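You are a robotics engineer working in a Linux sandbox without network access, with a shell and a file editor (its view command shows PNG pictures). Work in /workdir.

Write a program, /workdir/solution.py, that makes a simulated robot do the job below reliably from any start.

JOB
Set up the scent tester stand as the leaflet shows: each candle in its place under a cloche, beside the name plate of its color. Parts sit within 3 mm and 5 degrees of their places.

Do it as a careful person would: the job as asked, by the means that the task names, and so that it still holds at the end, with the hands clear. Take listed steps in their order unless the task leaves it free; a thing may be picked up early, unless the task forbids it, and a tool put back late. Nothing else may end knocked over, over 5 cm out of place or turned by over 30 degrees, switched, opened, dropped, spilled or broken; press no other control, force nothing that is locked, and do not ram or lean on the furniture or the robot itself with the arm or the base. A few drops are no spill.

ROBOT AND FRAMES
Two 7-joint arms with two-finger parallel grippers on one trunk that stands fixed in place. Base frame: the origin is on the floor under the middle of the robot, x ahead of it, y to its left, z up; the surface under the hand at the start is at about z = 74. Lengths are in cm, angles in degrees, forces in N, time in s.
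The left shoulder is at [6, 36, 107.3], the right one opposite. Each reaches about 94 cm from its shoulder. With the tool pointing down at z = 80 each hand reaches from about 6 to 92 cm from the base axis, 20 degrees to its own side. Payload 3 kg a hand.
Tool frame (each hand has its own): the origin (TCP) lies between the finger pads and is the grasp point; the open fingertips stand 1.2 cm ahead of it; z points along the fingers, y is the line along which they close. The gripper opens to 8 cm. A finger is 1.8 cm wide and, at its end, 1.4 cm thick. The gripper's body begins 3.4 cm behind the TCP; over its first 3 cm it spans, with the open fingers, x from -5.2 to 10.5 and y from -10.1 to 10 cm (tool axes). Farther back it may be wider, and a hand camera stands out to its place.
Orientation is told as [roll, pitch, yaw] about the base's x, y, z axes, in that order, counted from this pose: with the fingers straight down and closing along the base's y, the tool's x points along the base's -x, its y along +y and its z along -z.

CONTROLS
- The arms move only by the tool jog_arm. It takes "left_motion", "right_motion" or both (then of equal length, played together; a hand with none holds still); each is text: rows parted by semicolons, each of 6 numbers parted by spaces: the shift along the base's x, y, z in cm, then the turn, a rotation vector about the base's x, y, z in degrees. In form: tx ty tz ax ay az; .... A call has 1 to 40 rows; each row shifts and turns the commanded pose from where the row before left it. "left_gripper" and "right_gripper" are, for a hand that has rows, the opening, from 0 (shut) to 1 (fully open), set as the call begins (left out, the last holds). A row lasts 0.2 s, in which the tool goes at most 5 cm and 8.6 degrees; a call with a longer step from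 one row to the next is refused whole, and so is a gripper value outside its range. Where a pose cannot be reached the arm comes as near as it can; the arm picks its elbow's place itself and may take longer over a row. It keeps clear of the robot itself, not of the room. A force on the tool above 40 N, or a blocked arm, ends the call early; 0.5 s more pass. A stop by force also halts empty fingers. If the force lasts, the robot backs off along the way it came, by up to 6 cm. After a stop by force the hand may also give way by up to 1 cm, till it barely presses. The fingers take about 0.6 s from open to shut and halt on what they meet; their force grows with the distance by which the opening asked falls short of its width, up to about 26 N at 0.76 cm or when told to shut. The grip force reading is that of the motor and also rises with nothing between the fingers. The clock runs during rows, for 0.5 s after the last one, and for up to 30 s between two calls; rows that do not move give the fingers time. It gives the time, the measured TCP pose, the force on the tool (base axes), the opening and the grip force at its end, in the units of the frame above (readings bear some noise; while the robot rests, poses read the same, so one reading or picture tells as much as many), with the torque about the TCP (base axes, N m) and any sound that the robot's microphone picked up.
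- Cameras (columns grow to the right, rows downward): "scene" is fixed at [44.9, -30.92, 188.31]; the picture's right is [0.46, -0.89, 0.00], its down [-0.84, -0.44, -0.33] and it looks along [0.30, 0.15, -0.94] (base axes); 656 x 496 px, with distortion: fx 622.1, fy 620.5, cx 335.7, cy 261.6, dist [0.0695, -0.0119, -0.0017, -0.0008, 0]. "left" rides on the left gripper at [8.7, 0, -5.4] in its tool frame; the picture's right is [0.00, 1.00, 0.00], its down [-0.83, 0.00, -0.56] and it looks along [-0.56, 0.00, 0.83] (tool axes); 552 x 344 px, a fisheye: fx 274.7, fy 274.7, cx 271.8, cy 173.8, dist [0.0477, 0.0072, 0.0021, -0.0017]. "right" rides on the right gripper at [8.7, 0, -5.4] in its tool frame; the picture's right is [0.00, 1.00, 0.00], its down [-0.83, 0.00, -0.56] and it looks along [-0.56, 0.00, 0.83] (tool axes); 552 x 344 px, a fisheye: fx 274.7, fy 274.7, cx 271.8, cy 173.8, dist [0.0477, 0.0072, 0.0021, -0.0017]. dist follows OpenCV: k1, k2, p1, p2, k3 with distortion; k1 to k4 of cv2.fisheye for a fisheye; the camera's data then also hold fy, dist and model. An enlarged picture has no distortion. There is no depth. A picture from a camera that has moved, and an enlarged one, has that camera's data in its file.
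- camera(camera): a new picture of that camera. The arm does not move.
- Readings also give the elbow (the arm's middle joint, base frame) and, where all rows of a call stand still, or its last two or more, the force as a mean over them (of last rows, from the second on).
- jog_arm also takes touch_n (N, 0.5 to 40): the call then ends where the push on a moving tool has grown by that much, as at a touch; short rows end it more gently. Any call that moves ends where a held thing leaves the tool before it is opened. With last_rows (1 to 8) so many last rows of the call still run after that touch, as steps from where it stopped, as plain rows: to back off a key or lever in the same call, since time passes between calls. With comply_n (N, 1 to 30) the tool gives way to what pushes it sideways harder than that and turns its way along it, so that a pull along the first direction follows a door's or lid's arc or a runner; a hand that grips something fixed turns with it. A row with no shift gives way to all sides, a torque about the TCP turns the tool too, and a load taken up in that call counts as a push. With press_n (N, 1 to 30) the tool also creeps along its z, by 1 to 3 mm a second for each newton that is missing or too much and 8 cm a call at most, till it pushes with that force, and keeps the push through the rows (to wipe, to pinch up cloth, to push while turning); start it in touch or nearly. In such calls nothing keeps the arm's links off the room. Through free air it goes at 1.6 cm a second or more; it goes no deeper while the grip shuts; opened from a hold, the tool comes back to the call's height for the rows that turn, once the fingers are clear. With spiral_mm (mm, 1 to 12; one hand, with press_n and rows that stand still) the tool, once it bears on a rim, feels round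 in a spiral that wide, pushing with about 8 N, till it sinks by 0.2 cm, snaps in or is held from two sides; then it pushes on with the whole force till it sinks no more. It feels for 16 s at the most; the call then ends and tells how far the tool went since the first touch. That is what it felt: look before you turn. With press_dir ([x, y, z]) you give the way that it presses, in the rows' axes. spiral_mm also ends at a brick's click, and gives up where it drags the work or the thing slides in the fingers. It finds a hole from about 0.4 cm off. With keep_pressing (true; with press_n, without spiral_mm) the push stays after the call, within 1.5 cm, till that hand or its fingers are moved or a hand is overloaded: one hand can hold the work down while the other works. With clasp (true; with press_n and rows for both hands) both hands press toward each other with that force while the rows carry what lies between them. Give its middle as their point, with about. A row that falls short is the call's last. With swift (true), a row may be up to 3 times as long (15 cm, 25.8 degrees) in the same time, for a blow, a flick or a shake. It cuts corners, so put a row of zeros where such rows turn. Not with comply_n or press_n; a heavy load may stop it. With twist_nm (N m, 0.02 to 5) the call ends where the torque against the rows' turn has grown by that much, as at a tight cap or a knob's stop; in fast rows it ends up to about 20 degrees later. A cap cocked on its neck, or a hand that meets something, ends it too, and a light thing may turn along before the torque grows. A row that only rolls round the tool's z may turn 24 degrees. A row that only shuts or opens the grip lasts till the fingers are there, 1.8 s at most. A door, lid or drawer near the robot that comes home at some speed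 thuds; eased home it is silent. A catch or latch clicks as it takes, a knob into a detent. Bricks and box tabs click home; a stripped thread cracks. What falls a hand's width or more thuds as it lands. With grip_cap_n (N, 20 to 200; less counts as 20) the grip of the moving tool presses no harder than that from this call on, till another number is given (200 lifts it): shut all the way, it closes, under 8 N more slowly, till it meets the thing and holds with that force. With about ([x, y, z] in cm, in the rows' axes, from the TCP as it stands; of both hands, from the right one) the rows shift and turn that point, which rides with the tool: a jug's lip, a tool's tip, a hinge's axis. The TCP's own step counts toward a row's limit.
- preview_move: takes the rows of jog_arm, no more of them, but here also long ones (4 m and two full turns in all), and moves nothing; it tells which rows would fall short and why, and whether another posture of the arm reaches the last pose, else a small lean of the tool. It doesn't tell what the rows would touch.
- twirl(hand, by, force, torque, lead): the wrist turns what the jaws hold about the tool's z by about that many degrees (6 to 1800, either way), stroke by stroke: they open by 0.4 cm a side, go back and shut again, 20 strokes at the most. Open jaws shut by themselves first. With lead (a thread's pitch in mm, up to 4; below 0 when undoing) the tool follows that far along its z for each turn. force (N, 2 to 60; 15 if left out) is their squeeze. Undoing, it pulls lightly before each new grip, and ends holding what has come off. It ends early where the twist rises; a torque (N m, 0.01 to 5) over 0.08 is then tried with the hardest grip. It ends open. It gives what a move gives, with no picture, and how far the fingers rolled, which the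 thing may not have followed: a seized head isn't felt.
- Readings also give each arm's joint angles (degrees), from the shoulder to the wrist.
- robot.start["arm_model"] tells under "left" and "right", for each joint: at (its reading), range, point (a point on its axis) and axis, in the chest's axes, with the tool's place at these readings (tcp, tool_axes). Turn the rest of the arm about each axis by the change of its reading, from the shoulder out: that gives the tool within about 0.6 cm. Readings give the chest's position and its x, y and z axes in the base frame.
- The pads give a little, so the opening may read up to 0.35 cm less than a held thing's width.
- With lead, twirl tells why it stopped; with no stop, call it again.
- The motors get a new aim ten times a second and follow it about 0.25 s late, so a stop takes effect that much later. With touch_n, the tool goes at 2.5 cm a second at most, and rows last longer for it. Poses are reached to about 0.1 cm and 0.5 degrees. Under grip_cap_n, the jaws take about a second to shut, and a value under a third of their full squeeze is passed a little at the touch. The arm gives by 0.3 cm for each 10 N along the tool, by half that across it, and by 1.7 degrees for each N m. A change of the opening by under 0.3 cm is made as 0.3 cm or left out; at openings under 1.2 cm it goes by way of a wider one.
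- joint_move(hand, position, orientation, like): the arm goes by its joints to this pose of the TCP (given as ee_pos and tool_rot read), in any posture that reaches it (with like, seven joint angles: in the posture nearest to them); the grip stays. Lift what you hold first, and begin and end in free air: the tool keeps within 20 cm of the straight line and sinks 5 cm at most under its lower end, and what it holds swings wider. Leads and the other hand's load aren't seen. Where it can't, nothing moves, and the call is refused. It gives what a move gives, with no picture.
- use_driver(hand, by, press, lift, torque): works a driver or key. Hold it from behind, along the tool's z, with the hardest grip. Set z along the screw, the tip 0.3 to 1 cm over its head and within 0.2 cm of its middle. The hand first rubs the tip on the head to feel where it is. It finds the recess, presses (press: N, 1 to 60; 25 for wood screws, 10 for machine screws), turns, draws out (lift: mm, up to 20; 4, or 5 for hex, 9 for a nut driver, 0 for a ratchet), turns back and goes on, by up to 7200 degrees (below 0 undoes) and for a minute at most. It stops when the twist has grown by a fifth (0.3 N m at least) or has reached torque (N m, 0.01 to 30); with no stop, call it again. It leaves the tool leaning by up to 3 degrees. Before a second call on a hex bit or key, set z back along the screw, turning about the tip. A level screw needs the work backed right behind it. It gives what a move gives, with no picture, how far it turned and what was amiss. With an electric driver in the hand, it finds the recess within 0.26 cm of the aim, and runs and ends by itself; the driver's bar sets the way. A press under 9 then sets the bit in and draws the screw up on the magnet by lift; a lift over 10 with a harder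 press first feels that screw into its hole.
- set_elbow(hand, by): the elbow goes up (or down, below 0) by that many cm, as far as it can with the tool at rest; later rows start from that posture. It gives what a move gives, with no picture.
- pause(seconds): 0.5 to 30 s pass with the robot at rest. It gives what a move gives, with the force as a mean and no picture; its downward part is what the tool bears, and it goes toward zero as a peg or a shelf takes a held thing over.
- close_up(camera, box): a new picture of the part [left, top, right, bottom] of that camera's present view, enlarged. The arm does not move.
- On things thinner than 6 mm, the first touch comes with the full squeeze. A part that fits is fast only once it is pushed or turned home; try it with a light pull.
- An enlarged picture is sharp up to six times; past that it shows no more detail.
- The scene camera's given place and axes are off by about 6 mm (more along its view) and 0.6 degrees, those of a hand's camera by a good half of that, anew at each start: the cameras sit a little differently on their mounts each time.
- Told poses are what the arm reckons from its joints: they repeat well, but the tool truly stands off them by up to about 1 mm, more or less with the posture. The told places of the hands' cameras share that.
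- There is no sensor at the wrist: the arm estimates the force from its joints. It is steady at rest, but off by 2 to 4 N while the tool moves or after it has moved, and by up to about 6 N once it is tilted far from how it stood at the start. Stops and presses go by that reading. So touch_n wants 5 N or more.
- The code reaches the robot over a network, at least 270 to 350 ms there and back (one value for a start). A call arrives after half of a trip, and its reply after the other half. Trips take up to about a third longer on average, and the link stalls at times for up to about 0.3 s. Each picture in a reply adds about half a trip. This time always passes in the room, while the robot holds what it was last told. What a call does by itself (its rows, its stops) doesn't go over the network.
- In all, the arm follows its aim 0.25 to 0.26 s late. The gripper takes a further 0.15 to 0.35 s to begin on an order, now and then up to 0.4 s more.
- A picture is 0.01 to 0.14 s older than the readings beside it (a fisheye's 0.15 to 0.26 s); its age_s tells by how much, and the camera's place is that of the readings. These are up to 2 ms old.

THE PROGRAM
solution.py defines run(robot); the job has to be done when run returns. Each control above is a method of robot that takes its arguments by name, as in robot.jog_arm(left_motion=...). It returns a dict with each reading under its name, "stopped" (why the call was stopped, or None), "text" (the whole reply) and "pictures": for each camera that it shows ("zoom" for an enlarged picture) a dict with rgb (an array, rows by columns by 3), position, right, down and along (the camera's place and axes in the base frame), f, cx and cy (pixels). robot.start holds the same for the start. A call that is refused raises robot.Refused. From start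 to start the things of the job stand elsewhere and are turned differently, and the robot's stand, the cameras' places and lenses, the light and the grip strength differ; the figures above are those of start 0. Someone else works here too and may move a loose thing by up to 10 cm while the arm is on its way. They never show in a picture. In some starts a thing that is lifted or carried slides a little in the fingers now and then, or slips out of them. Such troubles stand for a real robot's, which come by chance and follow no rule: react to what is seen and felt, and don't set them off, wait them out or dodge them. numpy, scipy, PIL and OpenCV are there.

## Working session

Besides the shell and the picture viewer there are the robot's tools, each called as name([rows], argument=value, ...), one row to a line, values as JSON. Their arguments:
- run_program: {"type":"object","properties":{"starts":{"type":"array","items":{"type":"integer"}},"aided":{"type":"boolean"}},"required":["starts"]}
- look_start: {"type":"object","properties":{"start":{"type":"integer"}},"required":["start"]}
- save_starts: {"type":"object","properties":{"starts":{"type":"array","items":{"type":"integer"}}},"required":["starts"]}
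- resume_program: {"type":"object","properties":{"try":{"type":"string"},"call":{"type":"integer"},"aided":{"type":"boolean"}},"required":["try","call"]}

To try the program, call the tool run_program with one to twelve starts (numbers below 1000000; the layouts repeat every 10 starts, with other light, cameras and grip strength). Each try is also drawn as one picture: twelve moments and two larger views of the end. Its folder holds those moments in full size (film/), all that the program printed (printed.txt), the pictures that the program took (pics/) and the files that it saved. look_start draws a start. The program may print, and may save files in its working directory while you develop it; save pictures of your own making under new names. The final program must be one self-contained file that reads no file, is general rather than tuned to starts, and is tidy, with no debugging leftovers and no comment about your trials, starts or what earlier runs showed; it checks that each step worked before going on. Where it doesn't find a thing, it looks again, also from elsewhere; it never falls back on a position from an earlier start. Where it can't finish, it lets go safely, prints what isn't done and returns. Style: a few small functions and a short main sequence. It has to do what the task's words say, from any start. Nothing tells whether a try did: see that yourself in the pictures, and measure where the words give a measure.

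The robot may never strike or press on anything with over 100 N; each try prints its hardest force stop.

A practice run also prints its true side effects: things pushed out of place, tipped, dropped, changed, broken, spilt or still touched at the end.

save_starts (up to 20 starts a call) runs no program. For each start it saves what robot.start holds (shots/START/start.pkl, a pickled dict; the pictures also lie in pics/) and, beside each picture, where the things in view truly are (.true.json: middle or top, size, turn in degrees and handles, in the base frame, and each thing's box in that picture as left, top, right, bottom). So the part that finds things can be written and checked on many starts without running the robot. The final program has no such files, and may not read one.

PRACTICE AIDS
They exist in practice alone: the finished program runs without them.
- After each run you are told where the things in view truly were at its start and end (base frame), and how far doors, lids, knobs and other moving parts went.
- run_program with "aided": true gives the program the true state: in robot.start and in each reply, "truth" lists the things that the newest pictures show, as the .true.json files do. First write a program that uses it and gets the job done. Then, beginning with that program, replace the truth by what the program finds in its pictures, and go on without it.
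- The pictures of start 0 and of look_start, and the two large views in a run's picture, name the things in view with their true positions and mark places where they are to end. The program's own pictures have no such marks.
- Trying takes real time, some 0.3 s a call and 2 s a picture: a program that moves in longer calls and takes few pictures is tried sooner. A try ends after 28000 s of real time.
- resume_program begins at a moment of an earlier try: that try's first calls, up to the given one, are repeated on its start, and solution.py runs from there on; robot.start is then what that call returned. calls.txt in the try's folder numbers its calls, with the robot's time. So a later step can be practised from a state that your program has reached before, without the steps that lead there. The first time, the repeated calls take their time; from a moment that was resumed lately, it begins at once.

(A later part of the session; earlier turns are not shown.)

run_program(starts=[282,283,284,285,286,287,288,289,290,291,292,293], aided=true)

```text
start 282: the program ran to its end; ended at 1714 s after 610 calls; force stops 1, the hardest at 48 N; side effects: none; picture: runs/049_start282/film.png
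truly, at the start (base frame, cm): walnut stand base middle [75.5, -9.4, 74.8], turned -85.0 degrees; stepped side middle [75.4, -44.3, 83.5], turned -90.0 degrees; stepped side middle [75.4, -50.7, 83.5], turned -90.0 degrees; tester tier middle [76.5, 25.4, 74.6], turned 3.0 degrees; tester tier middle [75.3, 40.9, 74.6], turned 29.0 degrees; header board middle [90.9, -9.0, 76.9], turned -90.0 degrees; purple tester candle middle [73.4, 15.4, 75.2], turned -103.0 degrees; glass cloche middle [59.0, -25.2, 77.2], turned 2.0 degrees; purple name plate middle [79.3, 10.5, 76.6], turned -90.0 degrees; green tester candle middle [62.7, 14.9, 75.2], turned -103.0 degrees; glass cloche middle [61.7, -37.4, 77.2], turned 156.0 degrees; green name plate middle [84.5, 10.5, 76.6], turned -90.0 degrees; yellow tester candle middle [72.1, 9.4, 75.2], turned 7.0 degrees; glass cloche middle [86.5, -28.9, 77.2], turned -87.0 degrees; yellow name plate middle [79.3, 17.1, 76.6], turned -90.0 degrees; pink tester candle middle [56.5, 7.8, 75.2], turned 91.0 degrees
truly, at the end (base frame, cm): walnut stand base middle [65.4, -8.3, 74.8], turned -86.0 degrees; stepped side middle [66.9, 3.9, 83.5], turned -86.0 degrees; stepped side middle [68.4, -20.1, 83.5], turned -86.0 degrees; tester tier middle [62.7, -8.4, 79.1], turned -86.0 degrees; tester tier middle [69.4, -8.0, 83.9], turned -86.0 degrees; header board middle [74.1, -7.7, 91.7], turned -86.0 degrees; glass cloche middle [63.2, -16.7, 82.9], turned 5.0 degrees; purple name plate middle [62.5, -5.5, 80.9], turned -86.0 degrees; glass cloche middle [62.1, -0.1, 82.9], turned -170.0 degrees; green name plate middle [62.9, -11.2, 80.9], turned -87.0 degrees; glass cloche middle [70.0, -16.3, 87.7], turned -117.0 degrees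; yellow name plate middle [69.3, -5.2, 85.7], turned -86.0 degrees; glass cloche middle [68.9, 0.3, 87.7], turned -84.0 degrees; pink name plate middle [69.6, -10.9, 85.7], turned -86.0 degrees; coffee bean pot middle [56.8, -8.8, 76.1], turned 90.0 degrees
Trying again: the header is not in the fingers.
Trying again: there was no room to take the header.
The stand is set up.
END worst [(0.22, 'purple name', 0), (0.19, 'yellow name', 0), (0.18, 'cloche', 0)] 13 tilt 0

start 283: the program ran to its end; ended at 1383 s after 520 calls; force stops 0; side effects: none; picture: runs/049_start283/film.png
truly, at the start (base frame, cm): walnut stand base middle [72.8, -15.5, 74.8], turned -90.0 degrees; stepped side middle [75.4, -49.3, 83.5], turned -90.0 degrees; stepped side middle [75.4, -55.7, 83.5], turned -90.0 degrees; tester tier middle [77.4, 21.6, 74.6], turned 1.0 degrees; tester tier middle [78.0, 37.5, 74.6], turned 9.0 degrees; header board middle [90.9, -14.0, 76.9], turned -90.0 degrees; purple tester candle middle [74.3, 11.8, 75.2], turned -135.0 degrees; glass cloche middle [66.1, -34.3, 77.2], turned 90.0 degrees; purple name plate middle [79.3, 5.5, 76.6], turned -90.0 degrees; green tester candle middle [60.8, 9.0, 75.2], turned -2.0 degrees; glass cloche middle [61.5, -45.0, 77.2], turned 96.0 degrees; green name plate middle [84.5, 5.5, 76.6], turned -90.0 degrees; yellow tester candle middle [71.2, 2.6, 75.2], turned -112.0 degrees; glass cloche middle [83.1, -35.6, 77.2], turned -99.0 degrees; yellow name plate middle [79.3, 12.1, 76.6], turned -90.0 degrees; pink tester candle middle [60.4, 2.3, 75.2], turned 175.0 degrees
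truly, at the end (base frame, cm): walnut stand base middle [66.7, -15.5, 74.8], turned -90.0 degrees; stepped side middle [69.0, -3.5, 83.5], turned -90.0 degrees; stepped side middle [68.8, -27.5, 83.5], turned -90.0 degrees; tester tier middle [63.9, -15.5, 79.1], turned -91.0 degrees; tester tier middle [70.6, -15.5, 83.9], turned -91.0 degrees; header board middle [75.4, -15.5, 91.7], turned -91.0 degrees; glass cloche middle [63.9, -23.8, 82.9], turned 71.0 degrees; purple name plate middle [64.0, -12.7, 80.9], turned -91.0 degrees; glass cloche middle [70.7, -7.2, 87.7], turned 119.0 degrees; green name plate middle [63.9, -18.3, 80.9], turned -91.0 degrees; glass cloche middle [70.6, -23.9, 87.7], turned -88.0 degrees; yellow name plate middle [70.7, -12.7, 85.7], turned -91.0 degrees; glass cloche middle [63.9, -7.2, 82.9], turned -143.0 degrees; pink name plate middle [70.6, -18.4, 85.7], turned -90.0 degrees; coffee bean pot middle [58.1, -15.4, 76.1], turned -48.0 degrees
The stand is set up.
END worst [(0.11, 'cloche', 0), (0.1, 'stepped', 0), (0.1, 'stepped', 0)] 13 tilt 0

start 284: the program ran to its end; ended at 1410 s after 420 calls; force stops 0; side effects: none; picture: runs/049_start284/film.png
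truly, at the start (base frame, cm): walnut stand base middle [74.7, -14.0, 74.8], turned -90.0 degrees; stepped side middle [75.4, -49.3, 83.5], turned -90.0 degrees; stepped side middle [75.4, -55.7, 83.5], turned -90.0 degrees; tester tier middle [76.3, 22.3, 74.6], turned 4.0 degrees; tester tier middle [70.9, 32.8, 74.6], turned -3.0 degrees; header board middle [90.9, -14.0, 76.9], turned -90.0 degrees; purple tester candle middle [71.9, 13.0, 75.2], turned -96.0 degrees; glass cloche middle [64.1, -35.6, 77.2], turned -95.0 degrees; purple name plate middle [79.3, 5.5, 76.6], turned -90.0 degrees; green tester candle middle [62.5, 12.2, 75.2], turned -55.0 degrees; glass cloche middle [62.5, -43.3, 77.2], turned -19.0 degrees; green name plate middle [84.5, 5.5, 76.6], turned -90.0 degrees; yellow tester candle middle [69.4, 4.5, 75.2], turned -74.0 degrees; glass cloche middle [74.3, -33.3, 77.2], turned -88.0 degrees; yellow name plate middle [79.3, 12.1, 76.6], turned -90.0 degrees; pink tester candle middle [60.9, 4.5, 75.2], turned -161.0 degrees
truly, at the end (base frame, cm): walnut stand base middle [66.9, -14.1, 74.8], turned -91.0 degrees; stepped side middle [69.2, -2.1, 83.5], turned -91.0 degrees; stepped side middle [68.9, -26.1, 83.5], turned -91.0 degrees; tester tier middle [64.1, -14.0, 79.1], turned -91.0 degrees; tester tier middle [70.8, -14.1, 83.9], turned -91.0 degrees; header board middle [75.6, -14.2, 91.7], turned -91.0 degrees; purple tester candle middle [71.9, 13.0, 75.2], turned -96.0 degrees; glass cloche middle [64.1, -35.6, 77.2], turned -95.0 degrees; purple name plate middle [81.1, 3.7, 75.5], turned -97.0 degrees; green tester candle middle [62.5, 12.2, 75.2], turned -55.0 degrees; glass cloche middle [62.5, -43.3, 77.2],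 turned -19.0 degrees; green name plate middle [64.1, -16.9, 80.9], turned -91.0 degrees; yellow tester candle middle [69.4, 4.5, 75.2], turned -74.0 degrees; glass cloche middle [74.3, -33.3, 77.2], turned -88.0 degrees; yellow name plate middle [79.3, 12.1, 76.6], turned -90.0 degrees; pink tester candle middle [60.9, 4.5, 75.2], turned -161.0 degrees
Trying again: the right hand was stopped on its way.
Trying again: the purple plate does not go home.
Trying again: there was no room to take the purple plate.
Trying again: there was no room to take the purple plate.
Trying again: there was no room to take the purple plate.
Trying again: there was no room to take the purple plate.
Trying again: there was no room to take the purple plate.
Trying again: there was no room to take the purple plate.
Trying again: there was no room to take the purple plate.
The stand is not finished, as the purple plate could not be moved. Still to be placed: green candle, purple candle, pink candle, yellow candle, purple plate, pink plate, yellow plate, cup, cloche, cloche, cloche, cloche.
END worst [(34.95, 'green tester', 0), (33.41, 'pink name', 0), (30.34, 'pink tester', 0)] 15 tilt 90

start 285: the program ran to its end; ended at 2268 s after 690 calls; force stops 0; side effects: none; picture: runs/049_start285/film.png
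truly, at the start (base frame, cm): walnut stand base middle [74.7, -9.0, 74.8], turned -90.0 degrees; stepped side middle [75.4, -44.3, 83.5], turned -90.0 degrees; stepped side middle [75.4, -50.7, 83.5], turned -90.0 degrees; tester tier middle [76.9, 25.6, 74.6], turned 4.0 degrees; tester tier middle [73.1, 40.1, 74.6], turned -171.0 degrees; header board middle [90.9, -9.0, 76.9], turned -90.0 degrees; purple tester candle middle [72.3, 16.6, 75.2], turned -81.0 degrees; glass cloche middle [64.0, -28.8, 77.2], turned -178.0 degrees; purple name plate middle [79.3, 10.5, 76.6], turned -90.0 degrees; green tester candle middle [61.5, 17.3, 75.2], turned -78.0 degrees; glass cloche middle [61.0, -41.0, 77.2], turned 119.0 degrees; green name plate middle [84.5, 10.5, 76.6], turned -90.0 degrees; yellow tester candle middle [70.9, 8.6, 75.2], turned -88.0 degrees; glass cloche middle [73.1, -28.0, 77.2], turned 40.0 degrees; yellow name plate middle [79.3, 17.1, 76.6], turned -90.0 degrees; pink tester candle middle [62.9, 10.2, 75.2], turned -36.0 degrees
truly, at the end (base frame, cm): walnut stand base middle [66.9, -9.2, 74.8], turned -91.0 degrees; stepped side middle [69.3, 2.8, 83.5], turned -91.0 degrees; stepped side middle [68.9, -21.2, 83.5], turned -91.0 degrees; tester tier middle [64.1, -9.1, 79.1], turned -91.0 degrees; tester tier middle [70.8, -9.3, 83.9], turned 89.0 degrees; header board middle [75.6, -9.3, 91.7], turned -91.0 degrees; purple tester candle middle [64.2, -0.9, 80.3], turned -97.0 degrees; glass cloche middle [80.6, -27.0, 76.0], turned -25.0 degrees; purple name plate middle [64.1, -6.4, 80.9], turned -91.0 degrees; glass cloche middle [61.0, -41.0, 77.2], turned 119.0 degrees; green name plate middle [64.0, -11.9, 80.9], turned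 -92.0 degrees; yellow tester candle middle [71.1, -1.0, 85.1], turned -134.0 degrees; glass cloche middle [63.9, -17.4, 82.9], turned -17.0 degrees; yellow name plate middle [70.9, -6.4, 85.7], turned -91.0 degrees; pink tester candle middle [70.7, -17.6, 85.1], turned 25.0 degrees; glass cloche middle [85.4, -37.3, 77.2], turned -115.0 degrees
Trying again: the fingers missed the yellow candle.
Trying again: the right hand was stopped on its way.
Trying again: there was no room to take the cloche.
Trying again: there was no room to take the cloche.
Trying again: there was no room to take the cloche.
Trying again: there was no room to take the cloche.
Trying again: there was no room to take the cloche.
Trying again: there was no room to take the cloche.
Trying again: there was no room to take the cloche.
The stand is not finished, as the cloche could not be moved. Still to be placed: cup, cloche, cloche, cloche.
END worst [(26.79, 'cloche', 0), (24.42, 'cloche', 0), (18.04, 'cloche', 118)] 15 tilt 118

start 286: the program ran to its end; ended at 415 s after 130 calls; force stops 0; side effects: none; picture: runs/049_start286/film.png
truly, at the start (base frame, cm): walnut stand base middle [74.7, -9.0, 74.8], turned -90.0 degrees; stepped side middle [75.4, -44.3, 83.5], turned -90.0 degrees; stepped side middle [75.4, -50.7, 83.5], turned -90.0 degrees; tester tier middle [81.1, 28.5, 74.6], turned -2.0 degrees; tester tier middle [82.2, 44.5, 74.6], turned 153.0 degrees; header board middle [90.9, -9.0, 76.9], turned -90.0 degrees; purple tester candle middle [70.7, 17.4, 75.2], turned 72.0 degrees; glass cloche middle [59.1, -23.8, 77.2], turned -102.0 degrees; purple name plate middle [79.3, 10.5, 76.6], turned -90.0 degrees; green tester candle middle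 [61.3, 19.2, 75.2], turned -44.0 degrees; glass cloche middle [66.9, -35.4, 77.2], turned -83.0 degrees; green name plate middle [84.5, 10.5, 76.6], turned -90.0 degrees; yellow tester candle middle [65.4, 8.9, 75.2], turned 177.0 degrees; glass cloche middle [78.2, -27.5, 77.2], turned 176.0 degrees; yellow name plate middle [79.3, 17.1, 76.6], turned -90.0 degrees; pink tester candle middle [59.4, 1.1, 75.2], turned 32.0 degrees
truly, at the end (base frame, cm): walnut stand base middle [67.0, -9.3, 74.8], turned -90.0 degrees; stepped side middle [75.4, -44.3, 83.5], turned -90.0 degrees; stepped side middle [75.4, -50.7, 83.5], turned -90.0 degrees; tester tier middle [81.1, 28.5, 74.6], turned -2.0 degrees; tester tier middle [82.2, 44.5, 74.6], turned 153.0 degrees; header board middle [87.2, -8.8, 75.2], turned -90.0 degrees; purple tester candle middle [70.7, 17.4, 75.2], turned 72.0 degrees; glass cloche middle [59.0, -31.1, 77.2], turned -117.0 degrees; purple name plate middle [79.3, 10.5, 76.6], turned -90.0 degrees; green tester candle middle [61.3, 19.2, 75.2], turned -44.0 degrees; glass cloche middle [66.9, -35.4, 77.2], turned -83.0 degrees; green name plate middle [84.5, 10.5, 76.6], turned -90.0 degrees; yellow tester candle middle [65.4, 8.9, 75.2], turned 177.0 degrees; glass cloche middle [78.2, -27.5, 77.2], turned 176.0 degrees; yellow name plate middle [79.3, 17.1, 76.6], turned -90.0 degrees; pink tester candle middle [58.8, 29.0, 75.2], turned 47.0 degrees
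Trying again: the fingers missed the base's well.
Trying again: the header is not in the fingers.
The stand is not finished, as the header is not to be seen in a state in which it can be taken. Still to be placed: tier, tier, green candle, purple candle, pink candle, yellow candle, header, side, side, green plate, purple plate, pink plate, yellow plate, cup, cloche, cloche, cloche, cloche.
END worst [(55.75, 'tier', 0), (49.16, 'pink tester', 0), (40.24, 'tier', 0)] 15 tilt 114

start 287: the program ran to its end; ended at 1369 s after 508 calls; force stops 0; side effects: none; picture: runs/049_start287/film.png
truly, at the start (base frame, cm): walnut stand base middle [74.7, -19.0, 74.8], turned -90.0 degrees; stepped side middle [75.4, -54.3, 83.5], turned -90.0 degrees; stepped side middle [75.4, -60.7, 83.5], turned -90.0 degrees; tester tier middle [74.4, 15.2, 74.6], turned 0.0 degrees; tester tier middle [74.6, 32.4, 74.6], turned -146.0 degrees; header board middle [90.9, -19.0, 76.9], turned -90.0 degrees; purple tester candle middle [64.8, 8.3, 75.2], turned -91.0 degrees; glass cloche middle [60.0, -38.5, 77.2], turned 99.0 degrees; purple name plate middle [79.3, 0.5, 76.6], turned -90.0 degrees; green tester candle middle [59.3, 6.4, 75.2], turned 176.0 degrees; glass cloche middle [59.9, -48.6, 77.2], turned -177.0 degrees; green name plate middle [84.5, 0.5, 76.6], turned -90.0 degrees; yellow tester candle middle [74.5, 3.7, 75.2], turned -107.0 degrees; glass cloche middle [81.7, -38.1, 77.2], turned -95.0 degrees; yellow name plate middle [79.3, 7.1, 76.6], turned -90.0 degrees; pink tester candle middle [62.2, -0.6, 75.2], turned -39.0 degrees
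truly, at the end (base frame, cm): walnut stand base middle [67.2, -19.1, 74.8], turned -90.0 degrees; stepped side middle [69.4, -7.1, 83.5], turned -90.0 degrees; stepped side middle [69.3, -31.1, 83.5], turned -90.0 degrees; tester tier middle [64.4, -19.1, 79.1], turned -90.0 degrees; tester tier middle [71.1, -19.1, 83.9], turned 90.0 degrees; header board middle [75.8, -19.1, 91.7], turned -90.0 degrees; glass cloche middle [64.4, -27.4, 82.9], turned 108.0 degrees; purple name plate middle [64.4, -16.3, 80.9], turned -90.0 degrees; glass cloche middle [71.1, -10.8, 87.7], turned -152.0 degrees; green name plate middle [64.4, -21.8, 80.9], turned -90.0 degrees; glass cloche middle [64.2, -10.5, 82.9], turned -45.0 degrees; yellow name plate middle [71.0, -16.3, 85.7], turned -90.0 degrees; glass cloche middle [71.2, -27.5, 87.7], turned 89.0 degrees; pink name plate middle [71.0, -21.9, 85.7], turned -90.0 degrees; coffee bean pot middle [58.6, -19.0, 76.1], turned -80.0 degrees
The stand is set up.
END worst [(0.36, 'cloche', 0), (0.2, 'header', 0), (0.14, 'cloche', 0)] 13 tilt 0

start 288: the program ran to its end; ended at 1913 s after 676 calls; force stops 0; side effects: none; picture: runs/049_start288/film.png
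truly, at the start (base frame, cm): walnut stand base middle [70.2, -17.6, 74.8], turned 174.0 degrees; stepped side middle [75.4, -54.3, 83.5], turned -90.0 degrees; stepped side middle [75.4, -60.7, 83.5], turned -90.0 degrees; tester tier middle [74.7, 16.3, 74.6], turned 1.0 degrees; tester tier middle [83.4, 29.9, 74.6], turned -171.0 degrees; header board middle [90.9, -19.0, 76.9], turned -90.0 degrees; purple tester candle middle [73.0, 8.3, 75.2], turned -179.0 degrees; glass cloche middle [62.3, -39.9, 77.2], turned 6.0 degrees; purple name plate middle [79.3, 0.5, 76.6], turned -90.0 degrees; green tester candle middle [65.5, 3.2, 75.2], turned -115.0 degrees; glass cloche middle [61.4, -55.8, 77.2], turned 116.0 degrees; green name plate middle [84.5, 0.5, 76.6], turned -90.0 degrees; yellow tester candle middle [72.3, -0.2, 75.2], turned -95.0 degrees; glass cloche middle [81.5, -37.2, 77.2], turned -87.0 degrees; yellow name plate middle [79.3, 7.1, 76.6], turned -90.0 degrees; pink tester candle middle [59.0, 1.0, 75.2], turned -104.0 degrees
truly, at the end (base frame, cm): walnut stand base middle [66.9, -19.7, 74.8], turned -90.0 degrees; stepped side middle [69.2, -7.7, 83.5], turned -90.0 degrees; stepped side middle [69.0, -31.7, 83.5], turned -90.0 degrees; tester tier middle [64.1, -19.7, 79.1], turned -91.0 degrees; tester tier middle [70.8, -19.8, 83.9], turned 89.0 degrees; header board middle [75.6, -19.7, 91.7], turned -91.0 degrees; glass cloche middle [64.1, -27.8, 82.9], turned 14.0 degrees; purple name plate middle [64.2, -16.9, 80.9], turned -91.0 degrees; glass cloche middle [70.9, -11.2, 87.7], turned 136.0 degrees; green name plate middle [64.1, -22.5, 80.9], turned -91.0 degrees; glass cloche middle [64.3, -11.3, 82.9], turned -65.0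 degrees; yellow name plate middle [70.9, -16.9, 85.7], turned -91.0 degrees; glass cloche middle [70.8, -30.4, 87.7], turned -59.0 degrees; pink name plate middle [70.8, -22.6, 85.7], turned -91.0 degrees; coffee bean pot middle [58.3, -19.6, 76.1], turned 149.0 degrees
Trying again: the left hand was stopped on its way.
Trying again: the left hand was stopped on its way.
Trying again: the purple plate does not go home.
The stand is set up.
END worst [(2.4, 'cloche', 0), (0.23, 'cloche', 0), (0.22, 'cloche', 0)] 13 tilt 0

start 289: the program ran to its end; ended at 1442 s after 526 calls; force stops 0; side effects: none; picture: runs/049_start289/film.png
truly, at the start (base frame, cm): walnut stand base middle [75.6, -14.5, 74.8], turned -88.0 degrees; stepped side middle [75.4, -49.3, 83.5], turned -90.0 degrees; stepped side middle [75.4, -55.7, 83.5], turned -90.0 degrees; tester tier middle [74.4, 20.2, 74.6], turned 0.0 degrees; tester tier middle [73.4, 32.5, 74.6], turned -175.0 degrees; header board middle [90.9, -14.0, 76.9], turned -90.0 degrees; purple tester candle middle [66.8, 12.5, 75.2], turned -75.0 degrees; glass cloche middle [59.5, -30.0, 77.2], turned 178.0 degrees; purple name plate middle [79.3, 5.5, 76.6], turned -90.0 degrees; green tester candle middle [60.5, 13.0, 75.2], turned -163.0 degrees; glass cloche middle [61.6, -38.9, 77.2], turned 79.0 degrees; green name plate middle [84.5, 5.5, 76.6], turned -90.0 degrees; yellow tester candle middle [65.0, 6.2, 75.2], turned -101.0 degrees; glass cloche middle [75.1, -34.7, 77.2], turned -75.0 degrees; yellow name plate middle [79.3, 12.1, 76.6], turned -90.0 degrees; pink tester candle middle [71.3, 6.0, 75.2], turned -67.0 degrees
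truly, at the end (base frame, cm): walnut stand base middle [66.7, -14.5, 74.8], turned -89.0 degrees; stepped side middle [68.8, -2.5, 83.5], turned -89.0 degrees; stepped side middle [69.1, -26.5, 83.5], turned -89.0 degrees; tester tier middle [64.0, -14.5, 79.1], turned -89.0 degrees; tester tier middle [70.7, -14.5, 83.9], turned 91.0 degrees; header board middle [75.5, -14.3, 91.7], turned -89.0 degrees; glass cloche middle [70.6, -6.3, 87.7], turned -172.0 degrees; purple name plate middle [63.9, -11.8, 80.9], turned -89.0 degrees; glass cloche middle [63.9, -6.2, 82.9], turned 107.0 degrees; green name plate middle [64.0, -17.4, 80.9], turned -89.0 degrees; glass cloche middle [64.1, -22.8, 82.9], turned -138.0 degrees; yellow name plate middle [70.6, -11.6, 85.7], turned -89.0 degrees; glass cloche middle [70.8, -22.8, 87.7], turned -71.0 degrees; pink name plate middle [70.7, -17.2, 85.7], turned -89.0 degrees; coffee bean pot middle [58.2, -14.6, 76.1], turned -31.0 degrees
The stand is set up.
END worst [(0.21, 'cloche', 0), (0.16, 'cloche', 0), (0.12, 'stepped', 0)] 13 tilt 0

start 290: the program ran to its end; ended at 1569 s after 554 calls; force stops 1, the hardest at 40 N; side effects: none; picture: runs/049_start290/film.png
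truly, at the start (base frame, cm): walnut stand base middle [71.8, -13.9, 74.8], turned -93.0 degrees; stepped side middle [75.4, -49.3, 83.5], turned -90.0 degrees; stepped side middle [75.4, -55.7, 83.5], turned -90.0 degrees; tester tier middle [78.2, 20.3, 74.6], turned -4.0 degrees; tester tier middle [82.9, 33.9, 74.6], turned 175.0 degrees; header board middle [90.9, -14.0, 76.9], turned -90.0 degrees; purple tester candle middle [75.0, 9.0, 75.2], turned -95.0 degrees; glass cloche middle [62.0, -33.4, 77.2], turned -96.0 degrees; purple name plate middle [79.3, 5.5, 76.6], turned -90.0 degrees; green tester candle middle [61.3, 12.2, 75.2], turned -40.0 degrees; glass cloche middle [58.4, -42.0, 77.2], turned -83.0 degrees; green name plate middle [84.5, 5.5, 76.6], turned -90.0 degrees; yellow tester candle middle [66.7, 4.9, 75.2], turned 14.0 degrees; glass cloche middle [80.8, -37.5, 77.2], turned -81.0 degrees; yellow name plate middle [79.3, 12.1, 76.6], turned -90.0 degrees; pink tester candle middle [60.7, 4.5, 75.2], turned 89.0 degrees
truly, at the end (base frame, cm): walnut stand base middle [66.7, -14.0, 74.8], turned -90.0 degrees; stepped side middle [69.0, -2.0, 83.5], turned -90.0 degrees; stepped side middle [68.9, -26.0, 83.5], turned -90.0 degrees; tester tier middle [64.0, -14.0, 79.1], turned -90.0 degrees; tester tier middle [70.7, -14.1, 83.9], turned 90.0 degrees; header board middle [75.4, -14.0, 91.7], turned -90.0 degrees; glass cloche middle [64.0, -5.7, 82.9], turned -99.0 degrees; purple name plate middle [64.0, -11.2, 80.9], turned -90.0 degrees; glass cloche middle [70.8, -5.7, 87.7], turned -73.0 degrees; green name plate middle [64.0, -16.8, 80.9], turned -90.0 degrees; glass cloche middle [70.7, -22.4, 87.7], turned -69.0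 degrees; yellow name plate middle [70.7, -11.2, 85.7], turned -90.0 degrees; glass cloche middle [64.0, -22.3, 82.9], turned 54.0 degrees; pink name plate middle [70.7, -16.9, 85.7], turned -90.0 degrees; coffee bean pot middle [58.1, -14.0, 76.1], turned 163.0 degrees
Trying again: the fingers missed the purple candle.
The stand is set up.
END worst [(0.19, 'cloche', 0), (0.14, 'cloche', 0), (0.13, 'tier', 0)] 13 tilt 0

start 291: the program ran to its end; ended at 1376 s after 515 calls; force stops 0; side effects: none; picture: runs/049_start291/film.png
truly, at the start (base frame, cm): walnut stand base middle [75.7, -10.0, 74.8], turned -89.0 degrees; stepped side middle [75.4, -44.3, 83.5], turned -90.0 degrees; stepped side middle [75.4, -50.7, 83.5], turned -90.0 degrees; tester tier middle [72.4, 25.2, 74.6], turned 2.0 degrees; tester tier middle [81.9, 43.3, 74.6], turned 32.0 degrees; header board middle [90.9, -9.0, 76.9], turned -90.0 degrees; purple tester candle middle [74.9, 17.1, 75.2], turned -79.0 degrees; glass cloche middle [59.2, -27.6, 77.2], turned 176.0 degrees; purple name plate middle [79.3, 10.5, 76.6], turned -90.0 degrees; green tester candle middle [69.0, 17.4, 75.2], turned -178.0 degrees; glass cloche middle [62.8, -35.5, 77.2], turned -49.0 degrees; green name plate middle [84.5, 10.5, 76.6], turned -90.0 degrees; yellow tester candle middle [71.1, 8.6, 75.2], turned -44.0 degrees; glass cloche middle [85.9, -30.6, 77.2], turned -108.0 degrees; yellow name plate middle [79.3, 17.1, 76.6], turned -90.0 degrees; pink tester candle middle [60.1, 7.6, 75.2], turned 98.0 degrees
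truly, at the end (base frame, cm): walnut stand base middle [66.8, -10.0, 74.8], turned -90.0 degrees; stepped side middle [68.9, 2.1, 83.5], turned -90.0 degrees; stepped side middle [69.1, -22.0, 83.5], turned -90.0 degrees; tester tier middle [64.0, -10.0, 79.1], turned -90.0 degrees; tester tier middle [70.7, -9.9, 83.9], turned -90.0 degrees; header board middle [75.5, -9.9, 91.7], turned -89.0 degrees; glass cloche middle [64.1, -18.2, 82.9], turned -179.0 degrees; purple name plate middle [64.1, -7.2, 80.9], turned -90.0 degrees; glass cloche middle [64.0, -1.6, 82.9], turned -21.0 degrees; green name plate middle [64.1, -12.8, 80.9], turned -90.0 degrees; glass cloche middle [70.7, -18.1, 87.7], turned -138.0 degrees; yellow name plate middle [70.6, -7.1, 85.7], turned -90.0 degrees; glass cloche middle [70.6, -1.6, 87.7], turned -74.0 degrees; pink name plate middle [70.7, -12.7, 85.7], turned -90.0 degrees; coffee bean pot middle [58.2, -10.0, 76.1], turned 12.0 degrees
The stand is set up.
END worst [(0.21, 'cloche', 0), (0.16, 'yellow name', 0), (0.16, 'cloche', 0)] 13 tilt 0

start 292: the program ran to its end; ended at 1402 s after 518 calls; force stops 0; side effects: none; picture: runs/049_start292/film.png
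truly, at the start (base frame, cm): walnut stand base middle [75.5, -9.4, 74.8], turned -85.0 degrees; stepped side middle [75.4, -44.3, 83.5], turned -90.0 degrees; stepped side middle [75.4, -50.7, 83.5], turned -90.0 degrees; tester tier middle [76.5, 25.4, 74.6], turned 3.0 degrees; tester tier middle [75.3, 41.0, 74.6], turned 29.0 degrees; header board middle [90.9, -9.0, 76.9], turned -90.0 degrees; purple tester candle middle [73.4, 15.4, 75.2], turned -103.0 degrees; glass cloche middle [59.0, -25.2, 77.2], turned 2.0 degrees; purple name plate middle [79.3, 10.5, 76.6], turned -90.0 degrees; green tester candle middle [62.7, 14.9, 75.2], turned -103.0 degrees; glass cloche middle [61.7, -37.4, 77.2], turned 156.0 degrees; green name plate middle [84.5, 10.5, 76.6], turned -90.0 degrees; yellow tester candle middle [72.1, 9.4, 75.2], turned 7.0 degrees; glass cloche middle [86.5, -28.8, 77.2], turned -87.0 degrees; yellow name plate middle [79.3, 17.1, 76.6], turned -90.0 degrees; pink tester candle middle [56.5, 7.8, 75.2], turned 91.0 degrees
truly, at the end (base frame, cm): walnut stand base middle [66.8, -9.1, 74.8], turned -89.0 degrees; stepped side middle [68.9, 2.9, 83.5], turned -89.0 degrees; stepped side middle [69.2, -21.1, 83.5], turned -89.0 degrees; tester tier middle [64.0, -9.2, 79.1], turned -89.0 degrees; tester tier middle [70.7, -9.1, 83.9], turned -89.0 degrees; header board middle [75.5, -8.9, 91.7], turned -89.0 degrees; glass cloche middle [64.2, -17.4, 82.9], turned -24.0 degrees; purple name plate middle [64.0, -6.4, 80.9], turned -89.0 degrees; glass cloche middle [70.8, -17.3, 87.7], turned 173.0 degrees; green name plate middle [64.1, -12.0, 80.9], turned -89.0 degrees; glass cloche middle [63.9, -0.9, 82.9], turned -103.0 degrees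; yellow name plate middle [70.7, -6.3, 85.7], turned -90.0 degrees; glass cloche middle [70.7, -0.8, 87.7], turned -85.0 degrees; pink name plate middle [70.8, -11.9, 85.7], turned -89.0 degrees; coffee bean pot middle [58.2, -9.2, 76.1], turned 90.0 degrees
The stand is set up.
END worst [(0.15, 'cloche', 0), (0.12, 'stepped', 0), (0.11, 'header', 0)] 13 tilt 0

start 293: the program ran to its end; ended at 1487 s after 544 calls; force stops 0; side effects: none; picture: runs/049_start293/film.png
truly, at the start (base frame, cm): walnut stand base middle [72.8, -15.4, 74.8], turned -90.0 degrees; stepped side middle [75.4, -49.3, 83.5], turned -90.0 degrees; stepped side middle [75.4, -55.7, 83.5], turned -90.0 degrees; tester tier middle [77.4, 21.7, 74.6], turned 1.0 degrees; tester tier middle [78.0, 37.5, 74.6], turned 9.0 degrees; header board middle [90.9, -14.0, 76.9], turned -90.0 degrees; purple tester candle middle [74.3, 11.9, 75.2], turned -135.0 degrees; glass cloche middle [66.1, -34.2, 77.2], turned 90.0 degrees; purple name plate middle [79.3, 5.5, 76.6], turned -90.0 degrees; green tester candle middle [60.8, 9.1, 75.2], turned -2.0 degrees; glass cloche middle [61.5, -44.9, 77.2], turned 96.0 degrees; green name plate middle [84.5, 5.5, 76.6], turned -90.0 degrees; yellow tester candle middle [71.2, 2.6, 75.2], turned -112.0 degrees; glass cloche middle [83.1, -35.6, 77.2], turned -99.0 degrees; yellow name plate middle [79.3, 12.1, 76.6], turned -90.0 degrees; pink tester candle middle [60.4, 2.3, 75.2], turned 175.0 degrees
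truly, at the end (base frame, cm): walnut stand base middle [67.0, -15.4, 74.8], turned -91.0 degrees; stepped side middle [69.3, -3.4, 83.5], turned -91.0 degrees; stepped side middle [69.1, -27.4, 83.5], turned -91.0 degrees; tester tier middle [64.2, -15.4, 79.1], turned -90.0 degrees; tester tier middle [70.9, -15.4, 83.9], turned -90.0 degrees; header board middle [75.7, -15.5, 91.7], turned -90.0 degrees; glass cloche middle [64.1, -23.8, 82.9], turned 87.0 degrees; purple name plate middle [64.3, -12.6, 80.9], turned -91.0 degrees; glass cloche middle [71.1, -7.2, 87.7], turned 118.0 degrees; green name plate middle [64.2, -18.2, 80.9], turned -91.0 degrees; glass cloche middle [70.9, -23.7, 87.7], turned -89.0 degrees; yellow name plate middle [71.0, -12.6, 85.7], turned -91.0 degrees; glass cloche middle [64.4, -7.2, 82.9], turned -145.0 degrees; pink name plate middle [71.0, -18.3, 85.7], turned -90.0 degrees; coffee bean pot middle [58.4, -15.3, 76.1], turned -76.0 degrees
Trying again: the fingers missed the cup.
Trying again: the left hand was stopped on its way.
The stand is set up.
END worst [(0.17, 'cloche', 0), (0.16, 'cloche', 0), (0.15, 'cloche', 0)] 13 tilt 0
```

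```bash
cd /workdir && ls && wc -l src/*.py && cat lg.py && ls runs/049* | head -30
```

```text
build.py
devlog.py
dv.py
ed.py
ev.py
exp.py
exp2.py
exph.py
exph_mixed.py
fv.py
hl.sh
lg.py
lg.sh
mk.sh
mo.py
mock.py
mv.py
pics
runs
shots
solution.py
src
src_031
src_033
src_035
src_036
src_038
src_044
src_047
src_048
src_049
st.py
start0
stat.py
t1.py
t10.py
t11.py
t12.py
t13.py
t14.py
t15.py
t16.py
t17.py
t18.py
t19.py
t2.py
t20.py
t21.py
t22.py
t23.py
t24.py
t25.py
t26.py
t27.py
t28.py
t29.py
t3.py
t30.py
t31.py
t32.py
t33.py
t34.py
t4.py
t5.py
t6.py
t7.py
t8.py
t9.py
tmp
vt.py
x1.py
x2.py
x3.py
x4.py
xh.py
xr.py
  259 src/a_geo.py
  129 src/b_fit.py
  148 src/c_search.py
  161 src/d_arm.py
  327 src/e_bench.py
  167 src/f_plan.py
  397 src/g_job.py
 1588 total
import sys,re
# condensed log: lg.py RUN start [from-regex]
run=sys.argv[1]
for s in sys.argv[2].split(','):
    print('#####',s); L=open(f'runs/{run}_start{s}/log.txt').read().split('\n'); out=[]; on=len(sys.argv)<4; lastplan=None; n=0
    for l in L:
        if not on and re.search(sys.argv[3],l): on=True
        if not on: continue
        if l.startswith('plan ') and not l.startswith('plan push'): lastplan=l; n+=1; continue
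        keep=re.search(r'Trying|FOUND|SKIP|plan push|=== step|Nudge|END|not finished|Traceback|Error',l) or ('STOP' in l and 'as much as was asked' not in l)
        if not keep: continue
        if lastplan and not 'FOUND' in l or (lastplan and 'FOUND' in l):
            m=re.match(r'plan (.*?) ->(\[.*?\]) (\w+) cost (\S+) (\(.*?\)) tool0 \[(.*?)\] tool1 \[(.*?)\]',lastplan)
            f=lambda t:' '.join(str(round(float(x))) for x in t.strip('[]').split())
            out.append(f'   P{n} ->{f(m[2])} {m[3][0]} c{m[4]} {m[5].replace(" ","")} t0 {f(m[6])} t1 {f(m[7])}'); lastplan=None; n=0
        if 'FOUND' in l:
            m=re.match(r'\s*(#\d+) FOUND (.*?) \[(.*?)\] (\[.*?\]|0)(.*)',l); l=f'  {m[1]} F {m[2]} '+' '.join(f'{float(x):.0f}' for x in m[3].split())+re.sub(r'\s+',' ',m[5])
        l=l.replace('Trying again: ','! ').replace('stopped in row','row')
        if 'plan push' in l: l='   push '+re.sub(r'array|\s+|\.\d+','',l[9:])
        out.append(l[:150])
    print('\n'.join(out))
runs/049_start282:
calls.txt
dev.pkl
film
film.png
log.txt
pics
printed.txt
solution.py

runs/049_start283:
calls.txt
dev.pkl
film
film.png
log.txt
pics
printed.txt
solution.py

runs/049_start284:
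calls.txt
dev.pkl
film
film.png
log.txt
pics
printed.txt
solution.py
```

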